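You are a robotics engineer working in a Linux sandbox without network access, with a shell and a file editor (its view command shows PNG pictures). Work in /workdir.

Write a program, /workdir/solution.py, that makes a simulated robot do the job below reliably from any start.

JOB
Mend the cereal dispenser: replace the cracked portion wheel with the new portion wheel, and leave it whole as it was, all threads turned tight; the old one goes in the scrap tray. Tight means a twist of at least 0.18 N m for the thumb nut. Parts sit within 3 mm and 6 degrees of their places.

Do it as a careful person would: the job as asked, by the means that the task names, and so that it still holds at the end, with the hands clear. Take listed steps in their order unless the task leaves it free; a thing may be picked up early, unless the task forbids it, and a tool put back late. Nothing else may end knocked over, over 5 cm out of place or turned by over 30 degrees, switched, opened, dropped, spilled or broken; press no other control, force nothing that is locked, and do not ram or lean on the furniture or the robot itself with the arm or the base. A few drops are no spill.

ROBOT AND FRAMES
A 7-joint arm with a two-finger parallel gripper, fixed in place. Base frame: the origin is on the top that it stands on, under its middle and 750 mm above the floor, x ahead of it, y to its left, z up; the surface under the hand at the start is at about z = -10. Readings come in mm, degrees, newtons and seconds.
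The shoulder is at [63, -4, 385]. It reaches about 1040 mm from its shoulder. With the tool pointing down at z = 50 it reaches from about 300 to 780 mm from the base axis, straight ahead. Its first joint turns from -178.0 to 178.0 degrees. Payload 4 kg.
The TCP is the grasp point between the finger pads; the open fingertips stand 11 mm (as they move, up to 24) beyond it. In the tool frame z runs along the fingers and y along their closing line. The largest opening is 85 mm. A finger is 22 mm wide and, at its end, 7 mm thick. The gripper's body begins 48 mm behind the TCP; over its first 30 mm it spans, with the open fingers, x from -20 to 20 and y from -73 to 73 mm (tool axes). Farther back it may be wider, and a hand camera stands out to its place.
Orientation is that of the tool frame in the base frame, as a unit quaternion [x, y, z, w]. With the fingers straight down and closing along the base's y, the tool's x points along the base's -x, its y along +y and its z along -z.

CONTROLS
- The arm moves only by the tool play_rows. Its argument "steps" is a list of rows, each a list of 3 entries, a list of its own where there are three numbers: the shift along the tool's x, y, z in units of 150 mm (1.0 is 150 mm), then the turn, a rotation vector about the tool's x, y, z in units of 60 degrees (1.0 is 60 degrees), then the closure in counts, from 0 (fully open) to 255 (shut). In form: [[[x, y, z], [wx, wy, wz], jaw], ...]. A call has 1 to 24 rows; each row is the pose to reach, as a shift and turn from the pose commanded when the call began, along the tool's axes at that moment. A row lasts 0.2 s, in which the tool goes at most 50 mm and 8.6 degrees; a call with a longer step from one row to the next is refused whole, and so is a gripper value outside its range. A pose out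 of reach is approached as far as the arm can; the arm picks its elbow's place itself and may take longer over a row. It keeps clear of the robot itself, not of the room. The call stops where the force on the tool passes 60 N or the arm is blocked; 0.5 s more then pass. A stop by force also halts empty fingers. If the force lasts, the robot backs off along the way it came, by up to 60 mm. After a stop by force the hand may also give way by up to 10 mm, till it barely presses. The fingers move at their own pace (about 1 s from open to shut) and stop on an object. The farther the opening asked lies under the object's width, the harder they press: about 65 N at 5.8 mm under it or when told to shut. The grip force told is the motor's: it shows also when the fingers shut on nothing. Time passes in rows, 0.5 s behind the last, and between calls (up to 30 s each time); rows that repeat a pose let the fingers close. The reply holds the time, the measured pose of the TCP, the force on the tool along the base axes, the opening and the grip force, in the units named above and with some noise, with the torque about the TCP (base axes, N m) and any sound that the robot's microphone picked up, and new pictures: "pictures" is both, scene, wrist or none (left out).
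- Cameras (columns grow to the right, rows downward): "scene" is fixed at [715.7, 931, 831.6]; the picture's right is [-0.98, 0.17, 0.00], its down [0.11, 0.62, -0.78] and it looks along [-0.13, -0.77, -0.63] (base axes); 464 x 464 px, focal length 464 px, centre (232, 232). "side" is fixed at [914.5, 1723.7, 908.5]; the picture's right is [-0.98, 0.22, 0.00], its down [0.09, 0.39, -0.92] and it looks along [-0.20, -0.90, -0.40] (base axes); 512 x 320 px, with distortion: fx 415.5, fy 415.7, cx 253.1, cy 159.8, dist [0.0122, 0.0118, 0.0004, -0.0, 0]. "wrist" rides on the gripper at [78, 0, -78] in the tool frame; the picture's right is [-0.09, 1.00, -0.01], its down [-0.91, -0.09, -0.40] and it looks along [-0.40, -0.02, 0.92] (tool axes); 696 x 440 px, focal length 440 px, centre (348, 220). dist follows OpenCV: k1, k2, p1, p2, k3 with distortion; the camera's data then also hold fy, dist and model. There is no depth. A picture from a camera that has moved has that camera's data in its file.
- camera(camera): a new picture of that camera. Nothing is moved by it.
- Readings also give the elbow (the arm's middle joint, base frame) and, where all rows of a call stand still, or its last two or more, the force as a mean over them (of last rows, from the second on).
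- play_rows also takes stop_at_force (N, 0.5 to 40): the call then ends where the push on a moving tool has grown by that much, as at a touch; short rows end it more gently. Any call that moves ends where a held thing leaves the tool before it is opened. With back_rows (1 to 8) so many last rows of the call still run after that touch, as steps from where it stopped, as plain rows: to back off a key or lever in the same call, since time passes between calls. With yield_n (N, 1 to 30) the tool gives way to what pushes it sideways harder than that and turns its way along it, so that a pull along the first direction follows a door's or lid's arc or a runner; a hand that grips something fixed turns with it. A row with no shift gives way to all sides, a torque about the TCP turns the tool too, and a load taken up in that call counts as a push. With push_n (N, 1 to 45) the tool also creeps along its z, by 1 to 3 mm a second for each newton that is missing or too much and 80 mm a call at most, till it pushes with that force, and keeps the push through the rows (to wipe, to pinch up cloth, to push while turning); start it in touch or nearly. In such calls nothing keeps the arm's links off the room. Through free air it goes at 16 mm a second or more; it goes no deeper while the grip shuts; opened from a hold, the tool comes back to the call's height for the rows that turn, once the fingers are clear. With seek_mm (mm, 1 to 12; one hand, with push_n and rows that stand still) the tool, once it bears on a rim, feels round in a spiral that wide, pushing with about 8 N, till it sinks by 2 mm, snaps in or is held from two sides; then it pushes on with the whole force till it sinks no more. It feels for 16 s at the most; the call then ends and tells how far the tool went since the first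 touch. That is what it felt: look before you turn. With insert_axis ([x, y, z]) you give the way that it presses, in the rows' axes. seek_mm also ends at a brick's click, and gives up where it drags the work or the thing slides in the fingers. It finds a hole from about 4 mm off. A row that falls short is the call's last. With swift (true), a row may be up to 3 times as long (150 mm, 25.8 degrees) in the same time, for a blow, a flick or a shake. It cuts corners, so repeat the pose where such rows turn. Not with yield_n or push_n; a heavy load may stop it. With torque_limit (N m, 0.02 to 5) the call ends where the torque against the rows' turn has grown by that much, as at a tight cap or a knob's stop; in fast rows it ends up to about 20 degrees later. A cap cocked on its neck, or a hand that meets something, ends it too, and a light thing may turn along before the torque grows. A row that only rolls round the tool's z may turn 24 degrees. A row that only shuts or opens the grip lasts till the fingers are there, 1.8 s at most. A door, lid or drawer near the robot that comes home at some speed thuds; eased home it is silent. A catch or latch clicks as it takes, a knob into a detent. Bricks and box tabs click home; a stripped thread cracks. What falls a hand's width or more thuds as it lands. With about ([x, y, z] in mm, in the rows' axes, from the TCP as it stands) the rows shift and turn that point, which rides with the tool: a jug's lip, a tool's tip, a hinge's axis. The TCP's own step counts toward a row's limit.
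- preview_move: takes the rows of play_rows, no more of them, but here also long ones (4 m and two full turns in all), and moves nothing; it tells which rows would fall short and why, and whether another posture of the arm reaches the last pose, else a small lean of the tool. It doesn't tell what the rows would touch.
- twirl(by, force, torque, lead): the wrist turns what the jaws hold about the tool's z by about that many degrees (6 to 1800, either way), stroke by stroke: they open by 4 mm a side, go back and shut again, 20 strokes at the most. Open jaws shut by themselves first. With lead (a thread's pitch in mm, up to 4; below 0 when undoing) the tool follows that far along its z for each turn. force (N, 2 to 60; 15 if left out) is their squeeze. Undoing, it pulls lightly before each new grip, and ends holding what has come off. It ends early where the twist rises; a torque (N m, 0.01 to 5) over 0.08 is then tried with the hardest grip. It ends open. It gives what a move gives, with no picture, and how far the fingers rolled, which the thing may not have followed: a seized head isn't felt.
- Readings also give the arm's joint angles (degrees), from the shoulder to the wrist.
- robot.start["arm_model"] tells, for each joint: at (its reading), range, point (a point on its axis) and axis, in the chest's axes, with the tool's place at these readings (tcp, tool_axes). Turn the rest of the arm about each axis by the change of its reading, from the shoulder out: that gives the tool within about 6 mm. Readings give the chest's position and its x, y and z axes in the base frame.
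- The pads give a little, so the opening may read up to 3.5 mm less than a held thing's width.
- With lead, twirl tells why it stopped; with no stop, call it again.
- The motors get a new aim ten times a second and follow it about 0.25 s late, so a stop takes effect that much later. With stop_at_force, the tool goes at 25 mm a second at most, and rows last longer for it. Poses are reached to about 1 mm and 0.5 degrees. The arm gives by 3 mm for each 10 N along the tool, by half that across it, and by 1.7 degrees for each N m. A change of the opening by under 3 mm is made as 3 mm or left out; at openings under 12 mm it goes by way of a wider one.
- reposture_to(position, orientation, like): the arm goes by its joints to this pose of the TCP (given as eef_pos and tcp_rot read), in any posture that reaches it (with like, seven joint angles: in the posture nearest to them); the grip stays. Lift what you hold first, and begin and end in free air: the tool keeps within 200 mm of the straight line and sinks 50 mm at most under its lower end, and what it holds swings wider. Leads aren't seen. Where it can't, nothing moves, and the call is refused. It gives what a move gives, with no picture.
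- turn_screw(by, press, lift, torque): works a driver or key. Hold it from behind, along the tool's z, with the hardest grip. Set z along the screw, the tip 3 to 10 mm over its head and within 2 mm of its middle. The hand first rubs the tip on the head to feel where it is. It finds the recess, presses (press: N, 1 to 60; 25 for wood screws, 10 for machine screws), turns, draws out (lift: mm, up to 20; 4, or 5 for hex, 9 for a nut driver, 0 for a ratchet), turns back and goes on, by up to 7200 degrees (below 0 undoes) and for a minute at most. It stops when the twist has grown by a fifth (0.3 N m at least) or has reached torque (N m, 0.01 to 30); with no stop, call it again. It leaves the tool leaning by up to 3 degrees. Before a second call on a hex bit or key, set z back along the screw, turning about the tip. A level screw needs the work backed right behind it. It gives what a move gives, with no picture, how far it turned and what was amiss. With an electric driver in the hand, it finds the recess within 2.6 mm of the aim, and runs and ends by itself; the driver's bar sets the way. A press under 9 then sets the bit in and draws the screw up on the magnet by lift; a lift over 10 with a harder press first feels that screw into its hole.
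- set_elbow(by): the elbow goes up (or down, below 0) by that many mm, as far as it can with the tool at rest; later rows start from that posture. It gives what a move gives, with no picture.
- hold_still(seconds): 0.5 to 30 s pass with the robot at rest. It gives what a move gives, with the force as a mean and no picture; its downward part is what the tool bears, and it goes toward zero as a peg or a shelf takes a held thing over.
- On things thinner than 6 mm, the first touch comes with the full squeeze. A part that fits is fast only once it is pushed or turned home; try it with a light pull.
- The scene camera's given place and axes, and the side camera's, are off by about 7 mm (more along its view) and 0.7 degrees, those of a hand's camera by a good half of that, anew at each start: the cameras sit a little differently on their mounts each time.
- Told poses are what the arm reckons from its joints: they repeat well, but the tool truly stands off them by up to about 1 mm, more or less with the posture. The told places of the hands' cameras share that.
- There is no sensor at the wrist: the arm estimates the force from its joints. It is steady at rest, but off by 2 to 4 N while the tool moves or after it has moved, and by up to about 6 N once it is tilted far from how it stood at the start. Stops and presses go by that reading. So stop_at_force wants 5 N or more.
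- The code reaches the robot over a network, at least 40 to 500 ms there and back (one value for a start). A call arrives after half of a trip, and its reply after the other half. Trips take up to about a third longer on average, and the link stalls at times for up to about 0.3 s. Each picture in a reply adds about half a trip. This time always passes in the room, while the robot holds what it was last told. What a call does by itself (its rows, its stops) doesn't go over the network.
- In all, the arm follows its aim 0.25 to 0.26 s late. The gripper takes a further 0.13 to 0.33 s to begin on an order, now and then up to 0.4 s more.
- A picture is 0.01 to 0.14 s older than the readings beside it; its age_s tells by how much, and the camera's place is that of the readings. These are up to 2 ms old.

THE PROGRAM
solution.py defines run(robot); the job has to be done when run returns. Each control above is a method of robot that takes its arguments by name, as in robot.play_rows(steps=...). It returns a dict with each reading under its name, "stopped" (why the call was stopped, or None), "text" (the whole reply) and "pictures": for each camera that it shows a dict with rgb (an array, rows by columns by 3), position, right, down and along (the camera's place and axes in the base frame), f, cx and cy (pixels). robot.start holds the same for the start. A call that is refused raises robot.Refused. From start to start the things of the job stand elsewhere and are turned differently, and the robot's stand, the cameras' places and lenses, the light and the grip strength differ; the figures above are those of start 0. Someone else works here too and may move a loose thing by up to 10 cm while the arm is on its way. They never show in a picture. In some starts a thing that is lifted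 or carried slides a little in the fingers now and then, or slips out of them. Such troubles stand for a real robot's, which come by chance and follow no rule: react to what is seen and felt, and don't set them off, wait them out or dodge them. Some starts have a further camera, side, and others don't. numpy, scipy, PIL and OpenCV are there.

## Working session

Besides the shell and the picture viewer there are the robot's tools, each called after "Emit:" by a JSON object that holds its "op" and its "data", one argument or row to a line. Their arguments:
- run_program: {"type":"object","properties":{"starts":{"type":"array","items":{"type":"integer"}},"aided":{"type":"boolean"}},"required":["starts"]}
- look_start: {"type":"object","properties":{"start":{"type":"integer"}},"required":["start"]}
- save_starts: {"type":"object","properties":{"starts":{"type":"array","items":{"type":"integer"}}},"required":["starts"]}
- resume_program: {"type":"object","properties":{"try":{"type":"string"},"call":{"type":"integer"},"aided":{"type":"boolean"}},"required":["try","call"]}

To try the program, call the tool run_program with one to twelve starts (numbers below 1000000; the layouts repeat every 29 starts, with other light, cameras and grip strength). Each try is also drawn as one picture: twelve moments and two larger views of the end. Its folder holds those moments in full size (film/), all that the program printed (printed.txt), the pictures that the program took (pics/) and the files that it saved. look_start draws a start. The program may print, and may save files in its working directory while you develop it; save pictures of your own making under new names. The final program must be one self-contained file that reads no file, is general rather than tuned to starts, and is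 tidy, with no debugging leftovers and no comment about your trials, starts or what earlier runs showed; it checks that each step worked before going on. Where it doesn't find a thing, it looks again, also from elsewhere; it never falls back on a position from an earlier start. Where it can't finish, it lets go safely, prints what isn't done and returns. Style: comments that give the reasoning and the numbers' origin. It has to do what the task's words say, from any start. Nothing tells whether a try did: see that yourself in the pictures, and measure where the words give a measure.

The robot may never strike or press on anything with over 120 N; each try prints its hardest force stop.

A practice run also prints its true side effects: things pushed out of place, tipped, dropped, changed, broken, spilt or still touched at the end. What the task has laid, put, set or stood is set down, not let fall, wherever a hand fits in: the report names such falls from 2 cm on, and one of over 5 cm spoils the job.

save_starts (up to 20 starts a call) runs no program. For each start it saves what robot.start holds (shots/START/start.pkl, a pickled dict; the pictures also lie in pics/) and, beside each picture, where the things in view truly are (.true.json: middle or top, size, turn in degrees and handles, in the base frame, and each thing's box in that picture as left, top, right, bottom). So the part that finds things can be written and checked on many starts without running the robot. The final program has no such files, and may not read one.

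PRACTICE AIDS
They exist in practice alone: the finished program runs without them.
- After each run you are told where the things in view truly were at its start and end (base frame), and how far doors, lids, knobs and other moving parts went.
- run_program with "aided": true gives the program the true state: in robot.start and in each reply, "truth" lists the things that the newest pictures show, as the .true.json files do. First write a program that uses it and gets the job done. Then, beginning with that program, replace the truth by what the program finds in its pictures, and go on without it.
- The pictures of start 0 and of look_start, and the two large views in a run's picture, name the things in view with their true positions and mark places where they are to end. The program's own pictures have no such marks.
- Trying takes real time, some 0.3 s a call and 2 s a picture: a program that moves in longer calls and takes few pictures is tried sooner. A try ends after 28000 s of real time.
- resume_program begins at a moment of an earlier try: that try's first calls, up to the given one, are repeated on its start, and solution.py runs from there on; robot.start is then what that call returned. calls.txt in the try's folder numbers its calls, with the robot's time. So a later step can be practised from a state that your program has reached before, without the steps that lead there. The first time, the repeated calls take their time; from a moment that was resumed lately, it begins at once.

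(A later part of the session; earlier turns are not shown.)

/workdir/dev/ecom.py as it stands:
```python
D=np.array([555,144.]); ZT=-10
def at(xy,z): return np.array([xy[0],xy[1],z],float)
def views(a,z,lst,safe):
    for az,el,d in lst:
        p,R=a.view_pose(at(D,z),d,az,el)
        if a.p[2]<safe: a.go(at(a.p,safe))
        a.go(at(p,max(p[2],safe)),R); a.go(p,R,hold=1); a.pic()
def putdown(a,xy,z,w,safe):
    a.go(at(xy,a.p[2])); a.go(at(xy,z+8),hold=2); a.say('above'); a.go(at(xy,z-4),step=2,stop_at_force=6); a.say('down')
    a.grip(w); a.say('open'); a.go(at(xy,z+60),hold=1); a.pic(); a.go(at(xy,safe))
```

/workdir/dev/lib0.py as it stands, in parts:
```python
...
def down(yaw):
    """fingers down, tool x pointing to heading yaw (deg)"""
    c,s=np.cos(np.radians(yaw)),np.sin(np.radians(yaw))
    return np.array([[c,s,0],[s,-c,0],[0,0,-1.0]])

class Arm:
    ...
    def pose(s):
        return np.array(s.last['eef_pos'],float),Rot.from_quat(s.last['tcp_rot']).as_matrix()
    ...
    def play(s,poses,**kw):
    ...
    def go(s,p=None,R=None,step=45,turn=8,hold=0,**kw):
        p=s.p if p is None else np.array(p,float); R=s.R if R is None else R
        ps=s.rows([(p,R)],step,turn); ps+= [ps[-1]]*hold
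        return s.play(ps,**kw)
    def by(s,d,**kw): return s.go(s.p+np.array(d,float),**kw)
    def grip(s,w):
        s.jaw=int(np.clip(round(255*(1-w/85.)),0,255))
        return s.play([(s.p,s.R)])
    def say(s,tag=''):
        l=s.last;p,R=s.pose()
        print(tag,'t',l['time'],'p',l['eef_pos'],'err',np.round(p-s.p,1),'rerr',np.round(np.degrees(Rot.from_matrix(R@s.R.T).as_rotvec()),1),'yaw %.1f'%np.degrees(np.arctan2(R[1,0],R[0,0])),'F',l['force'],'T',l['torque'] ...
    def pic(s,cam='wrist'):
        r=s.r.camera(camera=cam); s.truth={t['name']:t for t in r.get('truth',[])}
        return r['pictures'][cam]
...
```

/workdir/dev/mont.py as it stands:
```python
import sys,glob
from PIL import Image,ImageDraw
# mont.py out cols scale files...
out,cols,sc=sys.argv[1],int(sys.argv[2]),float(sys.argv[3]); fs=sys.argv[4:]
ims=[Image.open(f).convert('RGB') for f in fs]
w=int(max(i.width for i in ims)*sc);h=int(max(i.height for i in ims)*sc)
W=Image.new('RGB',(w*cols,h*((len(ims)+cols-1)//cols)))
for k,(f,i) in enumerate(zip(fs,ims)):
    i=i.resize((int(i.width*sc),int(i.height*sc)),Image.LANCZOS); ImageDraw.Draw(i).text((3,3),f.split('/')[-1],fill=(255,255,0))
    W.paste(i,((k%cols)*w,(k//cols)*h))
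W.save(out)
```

Emit:
{"op": "resume_program", "data": {
  "try": "006_start0",
  "call": 71,
  "aided": true
}}

```text
start 0: the program ran to its end; ended at 364 s after 12 calls; force stops 0; side effects: cd nut is still touched; picture: runs/007_start0/film.png
truly, at the start (base frame, mm): portion wheel middle [403.0, 82.0, 15.0], turned 101.0 degrees; baffle plate middle [559.0, 138.0, 109.0], turned -143.0 degrees; cereal stirrer middle [547.0, 139.0, 133.0], turned -143.0 degrees; cereal hopper middle [555.0, 144.0, 155.0], turned -143.0 degrees; hopper lid middle [555.0, 144.0, 215.0], turned -143.0 degrees; thumb nut middle [555.0, 144.0, 150.0], turned -143.0 degrees; cracked portion wheel middle [555.0, 144.0, 99.0], turned -143.0 degrees; scrap top [311.0, -68.0, -5.0], turned -161.0 degrees
truly, at the end (base frame, mm): portion wheel middle [403.0, 82.0, 15.0], turned 101.0 degrees; baffle plate middle [559.0, 137.0, 109.0], turned -142.0 degrees; cereal stirrer middle [547.0, 138.0, 133.0], turned -143.0 degrees; cereal hopper middle [470.0, 328.0, 42.0], turned -142.0 degrees; hopper lid middle [620.0, 379.0, 6.0], turned -143.0 degrees; thumb nut middle [555.0, 144.0, 164.0], turned -145.0 degrees; cracked portion wheel middle [554.0, 144.0, 99.0], turned -143.0 degrees; scrap top [311.0, -68.0, -5.0], turned -161.0 degrees; scrap tray middle [311.0, -68.0, 7.0], turned -161.0 degrees; leaflet middle [915.0, 140.0, 114.0], turned -137.0 degrees
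[-3.1, 47.7, -33.7, 89.5, 31.6, 52.5, 148.0]
twirl t 172.3 p [554.8, 145.0, 173.1] err [0. 0. 0.] rerr [0. 0. 0.] yaw -170.2 F [0.3, 0.6, 0.6] T [-0.04, -0.04, -0.04] w 44.4 g 0.1 stop None ['mean force: [0.26, 0.55, 0.59]', 'fingers rolled: -360.0', 'strokes: 3']
[-6.4, 49.4, -39.7, 89.5, 36.8, 54.3, 144.4]
{'name': 'thumb nut', 'centre': [555.0, 144.0, 153.0], 'size': [31.0, 31.0, 15.0], 'yaw': -144.0, 'tilt': 0, 'foot_top_z': [145.0, 160.0]}
twirl t 211.0 p [554.2, 144.6, 175.3] err [0. 0. 0.] rerr [0. 0. 0.] yaw -170.5 F [-0.5, 0.3, 0.4] T [-0.06, 0.03, -0.04] w 44.4 g 0.0 stop None ['mean force: [-0.42, 0.44, 0.36]', 'fingers rolled: -360.0', 'strokes: 3']
[-8.3, 50.4, -43.1, 89.5, 39.2, 55.7, 142.6]
{'name': 'thumb nut', 'centre': [555.0, 144.0, 154.0], 'size': [31.0, 31.0, 15.0], 'yaw': -145.0, 'tilt': 0, 'foot_top_z': [146.0, 161.0]}
twirl t 249.2 p [554.5, 144.8, 177.7] err [0. 0. 0.] rerr [0. 0. 0.] yaw -169.8 F [0.3, 0.8, 0.0] T [-0.15, 0.09, -0.01] w 44.4 g 0.0 stop None ['mean force: [0.39, 0.78, -0.22]', 'fingers rolled: -360.0', 'strokes: 3']
[-9.0, 51.2, -45.0, 88.6, 40.3, 57.7, 142.6]
{'name': 'thumb nut', 'centre': [555.0, 144.0, 155.0], 'size': [31.0, 31.0, 15.0], 'yaw': -145.0, 'tilt': 0, 'foot_top_z': [147.0, 162.0]}
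twirl t 287.5 p [553.9, 144.9, 179.9] err [0. 0. 0.] rerr [0. 0. 0.] yaw -169.7 F [-1.1, 1.0, -0.2] T [-0.05, -0.01, -0.14] w 44.4 g 0.0 stop None ['mean force: [-0.74, 0.99, -1.01]', 'fingers rolled: -360.0', 'strokes: 3']
[-9.1, 51.1, -45.6, 88.6, 41.0, 58.2, 142.1]
{'name': 'thumb nut', 'centre': [555.0, 144.0, 156.0], 'size': [31.0, 31.0, 15.0], 'yaw': -146.0, 'tilt': 0, 'foot_top_z': [149.0, 164.0]}
twirl t 327.0 p [553.8, 145.2, 182.2] err [0. 0. 0.] rerr [0. 0. 0.] yaw -170.1 F [0.2, 1.5, 2.0] T [-0.22, 0.14, -0.02] w 44.0 g 0.0 stop None ['mean force: [0.11, 1.04, 1.3]', 'fingers rolled: -360.0', 'strokes: 3']
[-8.7, 50.8, -45.4, 88.7, 41.2, 58.4, 141.1]
{'name': 'thumb nut', 'centre': [555.0, 144.0, 157.0], 'size': [31.0, 31.0, 15.0], 'yaw': -145.0, 'tilt': 0, 'foot_top_z': [150.0, 165.0]}
twirl t 363.3 p [554.9, 144.7, 188.8] err [0. 0. 0.] rerr [0. 0. 0.] yaw -169.8 F [-0.2, -0.9, -1.2] T [0.01, 0.05, -0.13] w 29.6 g 64.7 stop it has come off its thread and is still held ['fingers rolled: -360.0', 'strokes: 3']
[-9.5, 50.3, -46.3, 88.8, 41.0, 58.5, 141.8]
{'name': 'thumb nut', 'centre': [555.0, 144.0, 164.0], 'size': [31.0, 31.0, 15.0], 'yaw': -145.0, 'tilt': 1, 'foot_top_z': [156.0, 172.0]}
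```

```bash
cd /workdir; cat runs/007*/printed.txt; tail -5 runs/007*/calls.txt
```

```text
[-3.1, 47.7, -33.7, 89.5, 31.6, 52.5, 148.0]
twirl t 172.3 p [554.8, 145.0, 173.1] err [0. 0. 0.] rerr [0. 0. 0.] yaw -170.2 F [0.3, 0.6, 0.6] T [-0.04, -0.04, -0.04] w 44.4 g 0.1 stop None ['mean force: [0.26, 0.55, 0.59]', 'fingers rolled: -360.0', 'strokes: 3']
[-6.4, 49.4, -39.7, 89.5, 36.8, 54.3, 144.4]
{'name': 'thumb nut', 'centre': [555.0, 144.0, 153.0], 'size': [31.0, 31.0, 15.0], 'yaw': -144.0, 'tilt': 0, 'foot_top_z': [145.0, 160.0]}
twirl t 211.0 p [554.2, 144.6, 175.3] err [0. 0. 0.] rerr [0. 0. 0.] yaw -170.5 F [-0.5, 0.3, 0.4] T [-0.06, 0.03, -0.04] w 44.4 g 0.0 stop None ['mean force: [-0.42, 0.44, 0.36]', 'fingers rolled: -360.0', 'strokes: 3']
[-8.3, 50.4, -43.1, 89.5, 39.2, 55.7, 142.6]
{'name': 'thumb nut', 'centre': [555.0, 144.0, 154.0], 'size': [31.0, 31.0, 15.0], 'yaw': -145.0, 'tilt': 0, 'foot_top_z': [146.0, 161.0]}
twirl t 249.2 p [554.5, 144.8, 177.7] err [0. 0. 0.] rerr [0. 0. 0.] yaw -169.8 F [0.3, 0.8, 0.0] T [-0.15, 0.09, -0.01] w 44.4 g 0.0 stop None ['mean force: [0.39, 0.78, -0.22]', 'fingers rolled: -360.0', 'strokes: 3']
[-9.0, 51.2, -45.0, 88.6, 40.3, 57.7, 142.6]
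{'name': 'thumb nut', 'centre': [555.0, 144.0, 155.0], 'size': [31.0, 31.0, 15.0], 'yaw': -145.0, 'tilt': 0, 'foot_top_z': [147.0, 162.0]}
twirl t 287.5 p [553.9, 144.9, 179.9] err [0. 0. 0.] rerr [0. 0. 0.] yaw -169.7 F [-1.1, 1.0, -0.2] T [-0.05, -0.01, -0.14] w 44.4 g 0.0 stop None ['mean force: [-0.74, 0.99, -1.01]', 'fingers rolled: -360.0', 'strokes: 3']
[-9.1, 51.1, -45.6, 88.6, 41.0, 58.2, 142.1]
{'name': 'thumb nut', 'centre': [555.0, 144.0, 156.0], 'size': [31.0, 31.0, 15.0], 'yaw': -146.0, 'tilt': 0, 'foot_top_z': [149.0, 164.0]}
twirl t 327.0 p [553.8, 145.2, 182.2] err [0. 0. 0.] rerr [0. 0. 0.] yaw -170.1 F [0.2, 1.5, 2.0] T [-0.22, 0.14, -0.02] w 44.0 g 0.0 stop None ['mean force: [0.11, 1.04, 1.3]', 'fingers rolled: -360.0', 'strokes: 3']
[-8.7, 50.8, -45.4, 88.7, 41.2, 58.4, 141.1]
{'name': 'thumb nut', 'centre': [555.0, 144.0, 157.0], 'size': [31.0, 31.0, 15.0], 'yaw': -145.0, 'tilt': 0, 'foot_top_z': [150.0, 165.0]}
twirl t 363.3 p [554.9, 144.7, 188.8] err [0. 0. 0.] rerr [0. 0. 0.] yaw -169.8 F [-0.2, -0.9, -1.2] T [0.01, 0.05, -0.13] w 29.6 g 64.7 stop it has come off its thread and is still held ['fingers rolled: -360.0', 'strokes: 3']
[-9.5, 50.3, -46.3, 88.8, 41.0, 58.5, 141.8]
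{'name': 'thumb nut', 'centre': [555.0, 144.0, 164.0], 'size': [31.0, 31.0, 15.0], 'yaw': -145.0, 'tilt': 1, 'foot_top_z': [156.0, 172.0]}
79 287.7 s camera
80 327.0 s twirl
81 327.2 s camera
82 363.3 s twirl
83 363.5 s camera
```

```bash
cd /workdir && cat >> dev/ecom.py <<'E'
def settle(a,p,R=None,n=2):
    p=np.array(p,float); R=a.R if R is None else R
    a.go(p,R,hold=1)
    for i in range(n):
        q,Q=a.pose()
        print('  settle err',np.round(q-p,2),np.round(np.degrees(Rot.from_matrix(Q@R.T).as_rotvec()),2))
        if np.linalg.norm(q-p)<0.3: break
        a.go(a.p+p-q,hold=1)
    q,Q=a.pose(); print('  settle end',np.round(q-p,2))
def tr(a,*n):
    for k in n:
        t=a.truth.get(k); print('   TRUE',k,t and (t['centre'],t['yaw'],t['tilt'],t['foot_top_z']))
def putdown(a,xy,z,w,safe):
    a.go(at(xy,a.p[2])); a.go(at(xy,z+8),hold=2); a.say('above'); a.go(at(xy,z-6),step=2,stop_at_force=6); a.say('down')
    a.grip(w); a.say('open'); a.go(at(xy,z+60),hold=1); a.pic(); a.go(at(xy,safe))
E
cat > dev/e4.py <<'E'
def run(robot):
    a=Arm(robot,jaw=255); print(a.last['joint angles'])
    a.by([0,0,25],step=5); a.say('lift'); a.pic()
    a.go(R=down(100),turn=20);a.say(); R=down(10); a.go(R=R,turn=20); a.say(); print(a.last['joint angles'])
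    putdown(a,(450,-170),188.8-166,50,230); tr(a,'thumb nut')
    views(a,130,((10,45,170),(10,85,200)),220)
    a.go(at(D,200),R); a.grip(40); settle(a,at(D,142+24-9)); a.say('at stirrer'); a.pic(); a.grip(0); a.say('grip'); a.pic()
    a.by([0,0,40],step=5); a.say('lift'); a.pic(); tr(a,'cereal stirrer')
    putdown(a,(600,-50),157-134,40,220); tr(a,'cereal stirrer')
    views(a,120,((10,45,170),(10,85,200)),200)
    a.go(at(D,200),R); a.grip(55); settle(a,at(D,118+23-11)); a.say('at baffle'); a.pic(); a.grip(0); a.say('grip'); a.pic()
    a.by([0,0,65],step=5); a.say('lift'); a.pic(); tr(a,'baffle plate')
    putdown(a,(480,-50),130-109,55,220); tr(a,'baffle plate')
    views(a,100,((10,45,190),(10,85,220)),200)
    a.go(at(D,200),R); a.grip(45); settle(a,at(D,124+24-17)); a.say('at wheel'); a.pic(); a.grip(0); a.say('grip'); a.pic()
    a.by([0,0,90],step=6); a.say('lift'); a.pic(); tr(a,'cracked portion wheel')
    putdown(a,(311,-68),131-80,45,220); tr(a,'cracked portion wheel')
    views(a,110,((10,45,190),(10,85,220),(100,60,180),(-60,66,150)),200)
    W=(403,82)
    a.go(at(W,200),R); a.go(at(W,120),hold=1); a.pic(); a.say('over new')
E
cat dev/lib0.py dev/ecom.py dev/e4.py > solution.py
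```

```text
(no output)
```

Emit:
{"op": "resume_program", "data": {
  "try": "007_start0",
  "call": 82,
  "aided": true
}}

```text
start 0: the program ran to its end; ended at 495 s after 98 calls; force stops 0; side effects: none; picture: runs/008_start0/film.png
truly, at the start (base frame, mm): portion wheel middle [403.0, 82.0, 15.0], turned 101.0 degrees; baffle plate middle [559.0, 138.0, 109.0], turned -143.0 degrees; cereal stirrer middle [547.0, 139.0, 133.0], turned -143.0 degrees; cereal hopper middle [555.0, 144.0, 155.0], turned -143.0 degrees; hopper lid middle [555.0, 144.0, 215.0], turned -143.0 degrees; thumb nut middle [555.0, 144.0, 150.0], turned -143.0 degrees; cracked portion wheel middle [555.0, 144.0, 99.0], turned -143.0 degrees; scrap top [311.0, -68.0, -5.0], turned -161.0 degrees
truly, at the end (base frame, mm): portion wheel middle [403.0, 82.0, 15.0], turned 101.0 degrees; baffle plate middle [483.0, -57.0, 0.0], turned -142.0 degrees; cereal stirrer middle [592.0, -56.0, 0.0], turned -143.0 degrees; cereal hopper middle [470.0, 328.0, 42.0], turned -142.0 degrees; hopper lid middle [620.0, 379.0, 6.0], turned -143.0 degrees; thumb nut middle [450.0, -163.0, -2.0], turned 38.0 degrees; cracked portion wheel middle [311.0, -68.0, 19.0], turned -142.0 degrees; scrap top [311.0, -68.0, -5.0], turned -161.0 degrees; scrap tray middle [311.0, -68.0, 7.0], turned -161.0 degrees; cross divider middle [101.0, -220.0, 20.0], turned -159.0 degrees
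 F [-0.4, 1.2, -1.6] T [-0.2, -0.06, -0.11] w 36.0 g 65.0 stop None []
   TRUE baffle plate ([559.0, 138.0, 173.0], -142.0, 0, [164.0, 182.0])
above t 434.2 p [479.8, -50.4, 28.7] err [-0.2 -0.4 -0.3] rerr [ 0.  -0.1 -0. ] yaw 10.0 F [0.1, 1.5, -1.0] T [-0.28, -0.02, -0.04] w 36.0 g 64.4 stop None ['mean force: [0.18, 1.27, -1.56]']
down t 436.1 p [479.8, -50.6, 21.5] err [0. 0. 0.] rerr [0. 0. 0.] yaw 10.1 F [-2.4, 0.5, -0.1] T [-0.25, -0.14, 0.05] w 36.0 g 65.0 stop stopped in row 6: the force on the tool changed by as much as was asked; the commanded pose now lies on the row's line, as far along as the tool got []
open t 437.4 p [479.8, -50.6, 21.5] err [0. 0. 0.] rerr [ 0.  -0.  -0.1] yaw 10.0 F [-2.5, 1.0, -0.1] T [-0.19, -0.15, 0.04] w 55.2 g 0.0 stop None ['mean force: [-2.37, 0.87, -0.16]']
   TRUE baffle plate ([483.0, -57.0, 0.0], -142.0, 0, [-10.0, 9.0])
  settle err [ 0.2 -0.2  0.3] [ 0.01 -0.11 -0.02]
  settle err [ 0.2 -0.1  0.4] [ 0.01 -0.11 -0.02]
  settle end [-0.8  0.1 -0.9]
at wheel t 453.9 p [554.2, 144.1, 130.1] err [-0.4 -0.2 -0.2] rerr [ 0.  -0.1 -0. ] yaw 10.0 F [-0.9, 0.9, 0.7] T [-0.11, -0.08, -0.17] w 45.2 g 0.2 stop None []
grip t 456.6 p [554.3, 144.2, 130.1] err [-0.3 -0.1 -0.2] rerr [ 0.  -0.1 -0. ] yaw 10.0 F [-1.0, 1.2, 1.2] T [-0.06, -0.11, -0.22] w 22.4 g 64.7 stop None ['mean force: [-0.89, 0.85, 0.76]']
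lift t 460.6 p [554.2, 143.8, 220.9] err [-0.4 -0.5  0.6] rerr [ 0.  -0.1 -0. ] yaw 10.0 F [-0.8, 1.6, -1.2] T [-0.23, -0.06, 0.18] w 22.4 g 64.9 stop None []
   TRUE cracked portion wheel ([554.0, 143.0, 190.0], -142.0, 0, [166.0, 214.0])
above t 465.5 p [310.4, -67.9, 58.7] err [-0.6  0.1 -0.3] rerr [ 0.  -0.1 -0. ] yaw 10.0 F [0.2, 1.1, 0.0] T [0.02, 0.13, 0.07] w 22.4 g 64.8 stop None ['mean force: [0.16, 1.12, -0.58]']
down t 467.4 p [310.7, -68.2, 50.0] err [0. 0. 0.] rerr [0. 0. 0.] yaw 10.0 F [-0.8, 0.7, 1.1] T [-0.12, 0.1, 0.01] w 22.4 g 64.6 stop stopped in row 6: the force on the tool changed by as much as was asked; the commanded pose now lies on the row's line, as far along as the tool got []
open t 468.9 p [310.6, -68.2, 49.9] err [-0.1  0.  -0.1] rerr [-0.   0.1 -0. ] yaw 10.0 F [-0.6, 1.0, 0.9] T [-0.17, 0.1, 0.01] w 44.8 g 0.1 stop None ['mean force: [-0.53, 1.0, 0.92]']
   TRUE cracked portion wheel ([311.0, -68.0, 19.0], -142.0, 0, [-5.0, 44.0])
over new t 494.5 p [403.2, 81.9, 120.1] err [ 0.2 -0.1  0.1] rerr [-0.2  0.2  0.1] yaw 10.1 F [-1.2, 1.1, -0.4] T [-0.27, 0.0, 0.05] w 44.8 g 0.0 stop None []
```

```bash
cd /workdir; cat runs/008*/printed.txt | cut -c1-230; tail -2 runs/008*/calls.txt
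```

```text
[-9.5, 50.3, -46.3, 88.8, 41.0, 58.5, 141.8]
lift t 365.0 p [554.5, 144.8, 214.6] err [-0.5  0.   0.8] rerr [0. 0. 0.] yaw -169.8 F [-0.1, 1.1, -1.9] T [-0.1, 0.11, -0.01] w 29.6 g 64.6 stop None []
 t 367.2 p [554.6, 146.0, 213.6] err [-0.4  1.2 -0.2] rerr [-0.2 -0.   0.2] yaw 100.2 F [-0.7, 2.3, -0.9] T [-0.41, 0.0, -0.11] w 29.6 g 64.2 stop None []
 t 369.2 p [554.7, 145.1, 213.8] err [-0.3  0.3  0. ] rerr [-0.1 -0.1  0.3] yaw 10.3 F [-0.8, 0.1, 0.1] T [-0.09, 0.06, 0.1] w 29.6 g 65.1 stop None []
[51.0, 53.4, 65.6, 89.6, -50.7, 70.8, 33.8]
above t 373.5 p [450.2, -170.1, 31.1] err [ 0.2 -0.1  0.3] rerr [ 0.  -0.1  0.2] yaw 10.2 F [-0.2, 1.4, 1.3] T [-0.06, 0.12, -0.16] w 29.6 g 64.7 stop None ['mean force: [-0.16, 0.59, 0.33]']
down t 375.6 p [450.4, -170.2, 23.0] err [0. 0. 0.] rerr [0. 0. 0.] yaw 10.2 F [-2.1, 1.1, 1.1] T [-0.27, -0.22, 0.01] w 29.6 g 64.7 stop stopped in row 7: the force on the tool changed by as much as was asked; the commanded pose 
open t 377.2 p [450.6, -170.2, 22.9] err [ 0.2  0.  -0.1] rerr [0. 0. 0.] yaw 10.2 F [-2.1, 1.1, 0.8] T [-0.27, -0.24, 0.0] w 50.4 g 0.1 stop None ['mean force: [-2.08, 1.12, 0.97]']
   TRUE thumb nut ([450.0, -163.0, -2.0], 38.0, 0, [-10.0, 5.0])
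  settle err [ 0.8  0.3 -0.6] [ 0.21  0.25 -0.24]
  settle err [-0.2  0.  -0.1] [ 0.09  0.24 -0.24]
  settle end [-0.2  0.  -0.1]
at stirrer t 394.4 p [554.8, 144.0, 156.9] err [ 0.6  0.3 -0.7] rerr [ 0.1  0.2 -0.2] yaw 9.8 F [-1.3, 0.8, 0.5] T [-0.18, -0.09, -0.01] w 40.4 g 0.1 stop None []
grip t 396.4 p [554.9, 144.3, 157.1] err [ 0.7  0.6 -0.5] rerr [ 0.2  0.1 -0.2] yaw 9.8 F [0.3, 0.9, 0.3] T [-0.07, 0.11, -0.02] w 22.4 g 64.8 stop None ['mean force: [-0.4, 0.76, 0.3]']
lift t 398.9 p [555.1, 144.1, 197.5] err [ 0.9  0.4 -0.1] rerr [ 0.1  0.1 -0.2] yaw 9.8 F [0.1, 1.3, 0.5] T [-0.3, 0.05, 0.04] w 22.4 g 65.0 stop None []
   TRUE cereal stirrer ([547.0, 138.0, 173.0], -143.0, 0, [164.0, 183.0])
above t 402.8 p [600.3, -49.9, 30.5] err [ 0.3  0.1 -0.5] rerr [-0.1  0.1 -0.1] yaw 9.9 F [-0.4, 0.9, 0.3] T [-0.38, -0.03, 0.02] w 22.4 g 63.9 stop None ['mean force: [-0.23, 0.44, -0.54]']
down t 404.8 p [600.7, -50.0, 23.8] err [0. 0. 0.] rerr [0. 0. 0.] yaw 9.9 F [-0.2, -0.2, 1.2] T [0.04, 0.06, -0.03] w 22.4 g 64.3 stop stopped in row 6: the force on the tool changed by as much as was asked; the commanded pose no
open t 406.3 p [600.7, -50.0, 23.7] err [ 0.   0.  -0.1] rerr [-0.   0.1 -0. ] yaw 9.9 F [0.1, -0.2, 0.7] T [0.04, 0.08, -0.04] w 40.0 g 0.0 stop None ['mean force: [-0.02, -0.09, 0.74]']
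   TRUE cereal stirrer ([592.0, -56.0, 0.0], -143.0, 0, [-10.0, 9.0])
  settle err [-1.2 -0.1 -0.8] [-0.23 -0.02 -0.13]
  settle err [ 0.3 -0.5  1.1] [-0.23 -0.02 -0.13]
  settle end [ 0.1  0.6 -0.1]
at baffle t 424.8 p [555.1, 144.6, 129.9] err [-0.8 -0.   0.2] rerr [-0.2 -0.  -0.1] yaw 9.9 F [0.4, 0.8, -0.7] T [-0.08, 0.23, -0.04] w 54.8 g 0.1 stop None []
grip t 426.8 p [555.0, 144.6, 130.0] err [-0.9 -0.   0.3] rerr [-0.3 -0.  -0.1] yaw 9.9 F [1.4, 1.0, -1.6] T [-0.09, 0.35, -0.07] w 36.0 g 64.7 stop None ['mean force: [0.61, 0.82, -0.9]']
lift t 430.3 p [556.1, 144.6, 194.6] err [ 0.2 -0.  -0.1] rerr [-0.3 -0.  -0. ] yaw 10.0 F [-0.4, 1.2, -1.6] T [-0.2, -0.06, -0.11] w 36.0 g 65.0 stop None []
   TRUE baffle plate ([559.0, 138.0, 173.0], -142.0, 0, [164.0, 182.0])
above t 434.2 p [479.8, -50.4, 28.7] err [-0.2 -0.4 -0.3] rerr [ 0.  -0.1 -0. ] yaw 10.0 F [0.1, 1.5, -1.0] T [-0.28, -0.02, -0.04] w 36.0 g 64.4 stop None ['mean force: [0.18, 1.27, -1.56]']
down t 436.1 p [479.8, -50.6, 21.5] err [0. 0. 0.] rerr [0. 0. 0.] yaw 10.1 F [-2.4, 0.5, -0.1] T [-0.25, -0.14, 0.05] w 36.0 g 65.0 stop stopped in row 6: the force on the tool changed by as much as was asked; the commanded pose 
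open t 437.4 p [479.8, -50.6, 21.5] err [0. 0. 0.] rerr [ 0.  -0.  -0.1] yaw 10.0 F [-2.5, 1.0, -0.1] T [-0.19, -0.15, 0.04] w 55.2 g 0.0 stop None ['mean force: [-2.37, 0.87, -0.16]']
   TRUE baffle plate ([483.0, -57.0, 0.0], -142.0, 0, [-10.0, 9.0])
  settle err [ 0.2 -0.2  0.3] [ 0.01 -0.11 -0.02]
  settle err [ 0.2 -0.1  0.4] [ 0.01 -0.11 -0.02]
  settle end [-0.8  0.1 -0.9]
at wheel t 453.9 p [554.2, 144.1, 130.1] err [-0.4 -0.2 -0.2] rerr [ 0.  -0.1 -0. ] yaw 10.0 F [-0.9, 0.9, 0.7] T [-0.11, -0.08, -0.17] w 45.2 g 0.2 stop None []
grip t 456.6 p [554.3, 144.2, 130.1] err [-0.3 -0.1 -0.2] rerr [ 0.  -0.1 -0. ] yaw 10.0 F [-1.0, 1.2, 1.2] T [-0.06, -0.11, -0.22] w 22.4 g 64.7 stop None ['mean force: [-0.89, 0.85, 0.76]']
lift t 460.6 p [554.2, 143.8, 220.9] err [-0.4 -0.5  0.6] rerr [ 0.  -0.1 -0. ] yaw 10.0 F [-0.8, 1.6, -1.2] T [-0.23, -0.06, 0.18] w 22.4 g 64.9 stop None []
   TRUE cracked portion wheel ([554.0, 143.0, 190.0], -142.0, 0, [166.0, 214.0])
above t 465.5 p [310.4, -67.9, 58.7] err [-0.6  0.1 -0.3] rerr [ 0.  -0.1 -0. ] yaw 10.0 F [0.2, 1.1, 0.0] T [0.02, 0.13, 0.07] w 22.4 g 64.8 stop None ['mean force: [0.16, 1.12, -0.58]']
down t 467.4 p [310.7, -68.2, 50.0] err [0. 0. 0.] rerr [0. 0. 0.] yaw 10.0 F [-0.8, 0.7, 1.1] T [-0.12, 0.1, 0.01] w 22.4 g 64.6 stop stopped in row 6: the force on the tool changed by as much as was asked; the commanded pose now
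open t 468.9 p [310.6, -68.2, 49.9] err [-0.1  0.  -0.1] rerr [-0.   0.1 -0. ] yaw 10.0 F [-0.6, 1.0, 0.9] T [-0.17, 0.1, 0.01] w 44.8 g 0.1 stop None ['mean force: [-0.53, 1.0, 0.92]']
   TRUE cracked portion wheel ([311.0, -68.0, 19.0], -142.0, 0, [-5.0, 44.0])
over new t 494.5 p [403.2, 81.9, 120.1] err [ 0.2 -0.1  0.1] rerr [-0.2  0.2  0.1] yaw 10.1 F [-1.2, 1.1, -0.4] T [-0.27, 0.0, 0.05] w 44.8 g 0.0 stop None []
179 494.5 s play_rows
180 494.7 s camera
```

```bash
cd /workdir && ls runs/008_start0/pics/*wrist.png | wc -l; python3 dev/mont.py v/m.png 3 0.9 $(ls runs/008_start0/pics/*wrist.png | sed -n '1,4p;7,10p;13,15p;19,21p;25p')
```

```text
25
```

View /workdir/v/m.png

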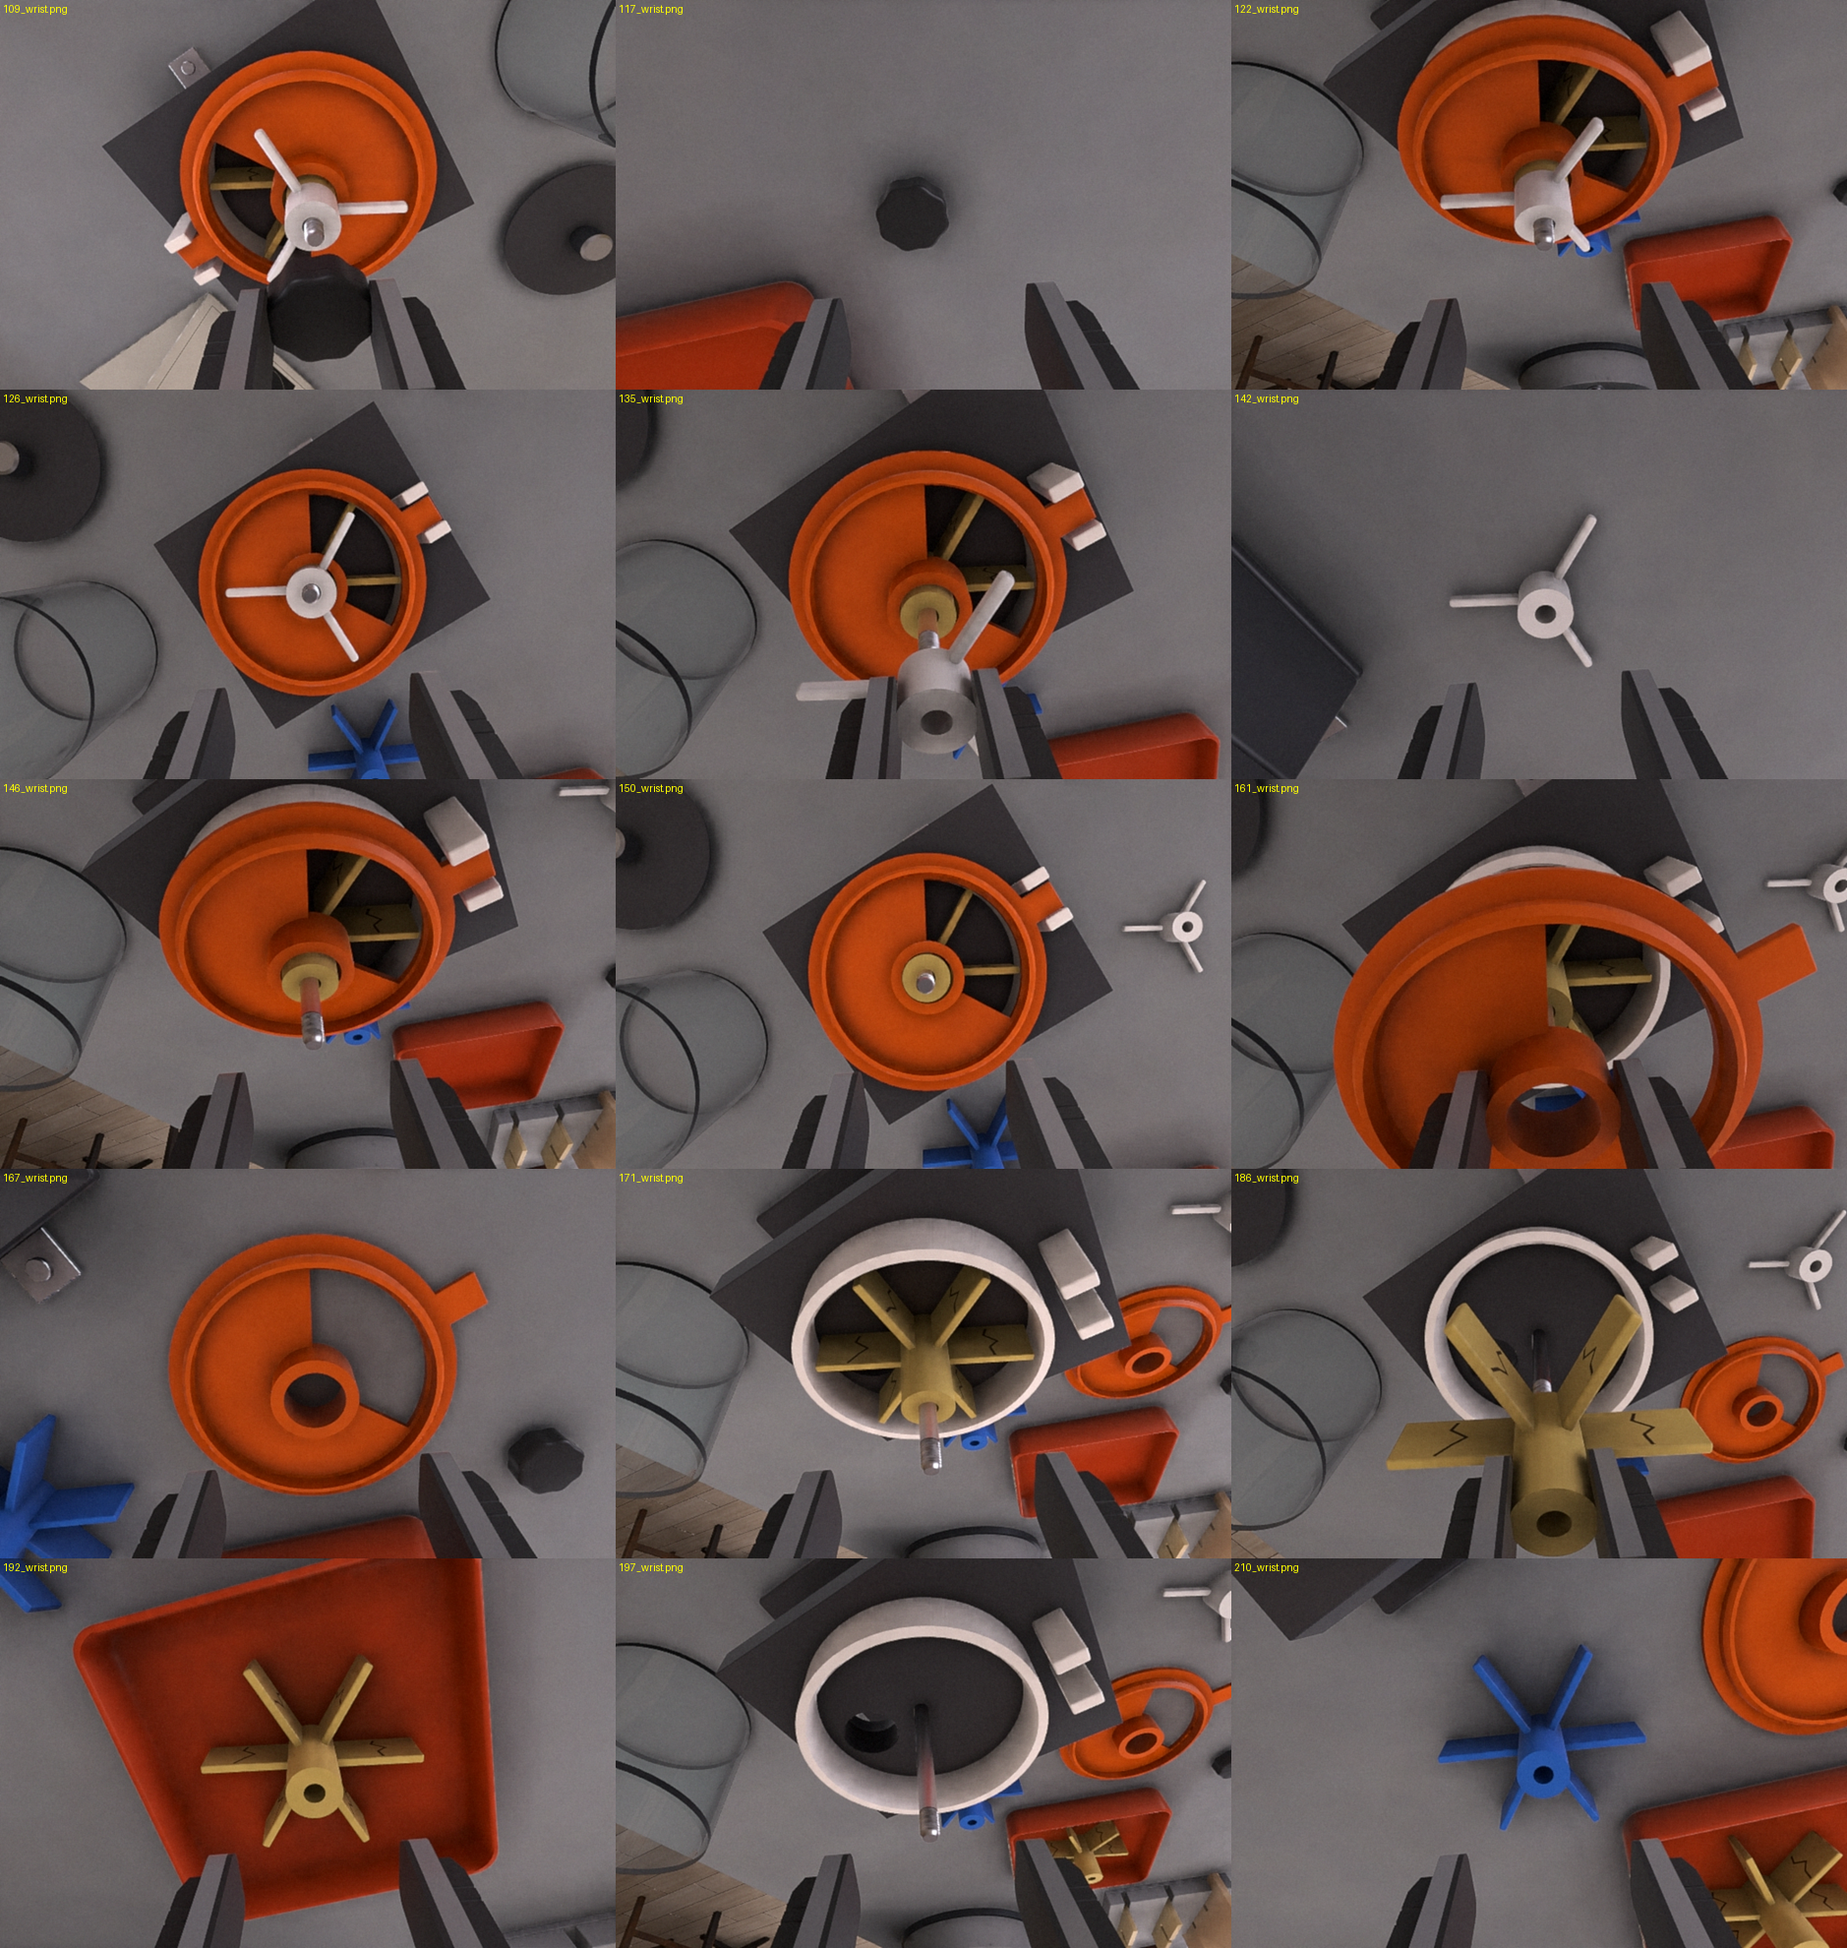

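```bash
cd /workdir && python3 - <<'E'
s=open('dev/lib0.py').read()
s=s.replace("'stop',l['stopped'],","'stop',l['stopped'] and l['stopped'][:70],")
open('dev/lib0.py','w').write(s)
E
cat >> dev/ecom.py <<'E'
def probe(a,name,C,ztop,zseat,offs):
    for o in offs:
        settle(a,at(C+o,ztop+5),n=1); a.go(at(a.p,zseat-3),step=3,stop_at_force=8); a.say(f'{name} off {o} left {a.p[2]-zseat:.1f}')
        if o!=offs[-1]: a.go(at(a.p,ztop+8),step=15)
    a.pic(); tr(a,name)
E
cat > dev/e5.py <<'E'
def run(robot):
    a=Arm(robot,jaw=120); print(a.last['joint angles']); R=down(10)
    C=np.array([554.6,144.3])
    W=(403,82)
    settle(a,at(W,39+24-13),R); a.grip(0); a.say('grip'); a.go(at(W,215)); a.go(at(C,215),hold=1); a.pic(); tr(a,'portion wheel')
    probe(a,'portion wheel',C,135+78,135,[(3,0),(0,2),(-2,0),(0,-1.2),(0,0)])
    a.grip(45); a.go(at(C,220),hold=1); a.pic(); tr(a,'portion wheel')
    B=(479.8,-50.6)
    a.go(at(B,220)); a.grip(55); settle(a,at(B,21.5)); a.grip(0); a.say('grip'); a.go(at(B,195)); a.go(at(C,195),hold=1); a.pic(); tr(a,'baffle plate')
    probe(a,'baffle plate',C,130+25,130,[(3,0),(0,2),(-2,0),(0,-1.2),(0,0)])
    a.grip(55); a.go(at(C,220),hold=1); a.pic(); tr(a,'baffle plate')
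    B=(600.7,-50)
    a.go(at(B,220)); a.grip(45); settle(a,at(B,23.7)); a.grip(0); a.say('grip'); a.go(at(B,195)); a.go(at(C,195),hold=1); a.pic(); tr(a,'cereal stirrer')
    probe(a,'cereal stirrer',C,157+29,157,[(3,0),(0,2),(-2,0),(0,-1.2),(0,0)])
    a.grip(45); a.go(at(C,220),hold=1); a.pic(); tr(a,'cereal stirrer')
    B=(450.2,-163)
    a.go(at(B,220)); a.grip(50); settle(a,at(B,17)); 
    for j in range(150,190,3):
        a.jaw=j; a.play([(a.p,a.R)]); print(j,a.last['width'],a.last['grasp_force'])
    a.grip(0); a.say('grip'); a.go(at(B,195)); a.go(at(C,195),hold=1); a.pic(); tr(a,'thumb nut')
    probe(a,'thumb nut',C,170+11,170,[(3,0),(0,2),(-2,0),(0,-1.2),(0,0)])
    print(a.last['text'])
E
cat dev/lib0.py dev/ecom.py dev/e5.py > solution.py
```

```text
(no output)
```

Emit:
{"op": "resume_program", "data": {
  "try": "008_start0",
  "call": 179,
  "aided": true
}}

```text
start 0: the program ran to its end; ended at 684 s after 137 calls; force stops 0; side effects: cd nut is still touched; picture: runs/009_start0/film.png
truly, at the start (base frame, mm): portion wheel middle [403.0, 82.0, 15.0], turned 101.0 degrees; baffle plate middle [559.0, 138.0, 109.0], turned -143.0 degrees; cereal stirrer middle [547.0, 139.0, 133.0], turned -143.0 degrees; cereal hopper middle [555.0, 144.0, 155.0], turned -143.0 degrees; hopper lid middle [555.0, 144.0, 215.0], turned -143.0 degrees; thumb nut middle [555.0, 144.0, 150.0], turned -143.0 degrees; cracked portion wheel middle [555.0, 144.0, 99.0], turned -143.0 degrees; scrap top [311.0, -68.0, -5.0], turned -161.0 degrees
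truly, at the end (base frame, mm): portion wheel middle [554.0, 144.0, 99.0], turned 101.0 degrees; baffle plate middle [558.0, 138.0, 109.0], turned -142.0 degrees; cereal stirrer middle [547.0, 139.0, 133.0], turned -144.0 degrees; cereal hopper middle [470.0, 328.0, 42.0], turned -142.0 degrees; hopper lid middle [620.0, 379.0, 6.0], turned -143.0 degrees; thumb nut middle [555.0, 144.0, 158.0], turned 37.0 degrees; cracked portion wheel middle [311.0, -68.0, 19.0], turned -142.0 degrees; scrap top [311.0, -68.0, -5.0], turned -161.0 degrees; scrap tray middle [311.0, -68.0, 7.0], turned -161.0 degrees; leaflet middle [915.0, 140.0, 114.0], turned -137.0 degrees
7 29.6 31.3
180 29.6 38.6
183 29.6 50.4
186 29.6 64.5
189 29.6 64.1
grip t 657.1 p [449.8, -162.9, 17.3] err [0.8 0.9 0.3] rerr [0.1 0.  0. ] yaw 9.8 F [-0.2, -0.1, 1.4] T [0.13, -0.1, 0.1] w 29.6 g 63.9 stop None ['mean force: [-0.24, -0.02, 1.4]']
   TRUE thumb nut ([555.0, 146.0, 176.0], 37.0, 0, [168.0, 183.0])
  settle err [0.  1.4 0. ] [0.11 0.01 0.  ]
  settle end [ 0.1  0.2 -0.2]
thumb nut off (3, 0) left 9.5 t 665.3 p [558.0, 144.6, 179.5] err [0. 0. 0.] rerr [0. 0. 0.] yaw 9.8 F [0.5, -0.1, 1.7] T [0.11, 0.29, 0.09] w 29.6 g 63.5 stop stopped in row 5: the force on the tool changed by as much as was aske []
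  settle err [ 0.2  0.  -0.1] [0. 0. 0.]
  settle end [ 0.2  0.  -0.1]
thumb nut off (0, 2) left 7.1 t 669.0 p [554.4, 144.7, 177.1] err [0. 0. 0.] rerr [0. 0. 0.] yaw 9.6 F [-1.6, -0.3, -0.2] T [0.17, -0.06, -0.05] w 29.6 g 64.1 stop stopped in row 6: the force on the tool changed by as much as was aske []
  settle err [ 0.   1.5 -0.1] [-0.23 -0.02  0.11]
  settle end [ 0.   0.1 -0.3]
thumb nut off (-2, 0) left 9.3 t 673.9 p [552.5, 144.1, 179.3] err [0. 0. 0.] rerr [0. 0. 0.] yaw 9.8 F [0.2, -0.9, 1.6] T [0.07, 0.18, -0.07] w 29.6 g 64.3 stop stopped in row 6: the force on the tool changed by as much as was aske []
  settle err [ 0.4  0.3 -0.2] [0. 0. 0.]
  settle end [ 0.1 -0.9  0.1]
thumb nut off (0, -1.2) left 9.4 t 678.7 p [554.5, 142.6, 179.4] err [0. 0. 0.] rerr [0. 0. 0.] yaw 9.8 F [-0.6, 0.7, 1.4] T [-0.1, 0.06, 0.02] w 29.6 g 64.7 stop stopped in row 5: the force on the tool changed by as much as was aske []
  settle err [-0.1 -0.2 -0.2] [0. 0. 0.]
  settle end [-0.1 -0.2 -0.1]
thumb nut off (0, 0) left 7.2 t 683.7 p [554.5, 144.8, 177.2] err [0. 0. 0.] rerr [0. 0. 0.] yaw 9.6 F [-0.5, 1.1, 1.5] T [0.33, 0.11, 0.02] w 29.6 g 64.4 stop stopped in row 6: the force on the tool changed by as much as was aske []
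   TRUE thumb nut ([555.0, 144.0, 158.0], 37.0, 0, [150.0, 166.0])
time: 683.7
eef_pos: [554.5, 144.8, 177.2]
tcp_rot: [0.996, 0.084, 0.001, -0.002]
force: [-0.5, 1.1, 1.5]
torque: [0.33, 0.11, 0.02]
width: 29.6
grasp_force: 64.4
joint angles: [48.5, 54.2, 59.3, 91.6, -50.9, 64.5, 33.5]
elbow: [294.9, 253.0, 626.0]
joints allow a turn about the tool's z of: [220.0, -230.0]
chest position: [0.1, 0.0, 384.9]
chest axes: [[1.0, 0.0, -0.0001], [0.0, 1.0, 0.0001], [0.0001, -0.0001, 1.0]]
stopped in row 6: the force on the tool changed by as much as was asked; the commanded pose now lies on the row's line, as far along as the tool got
```

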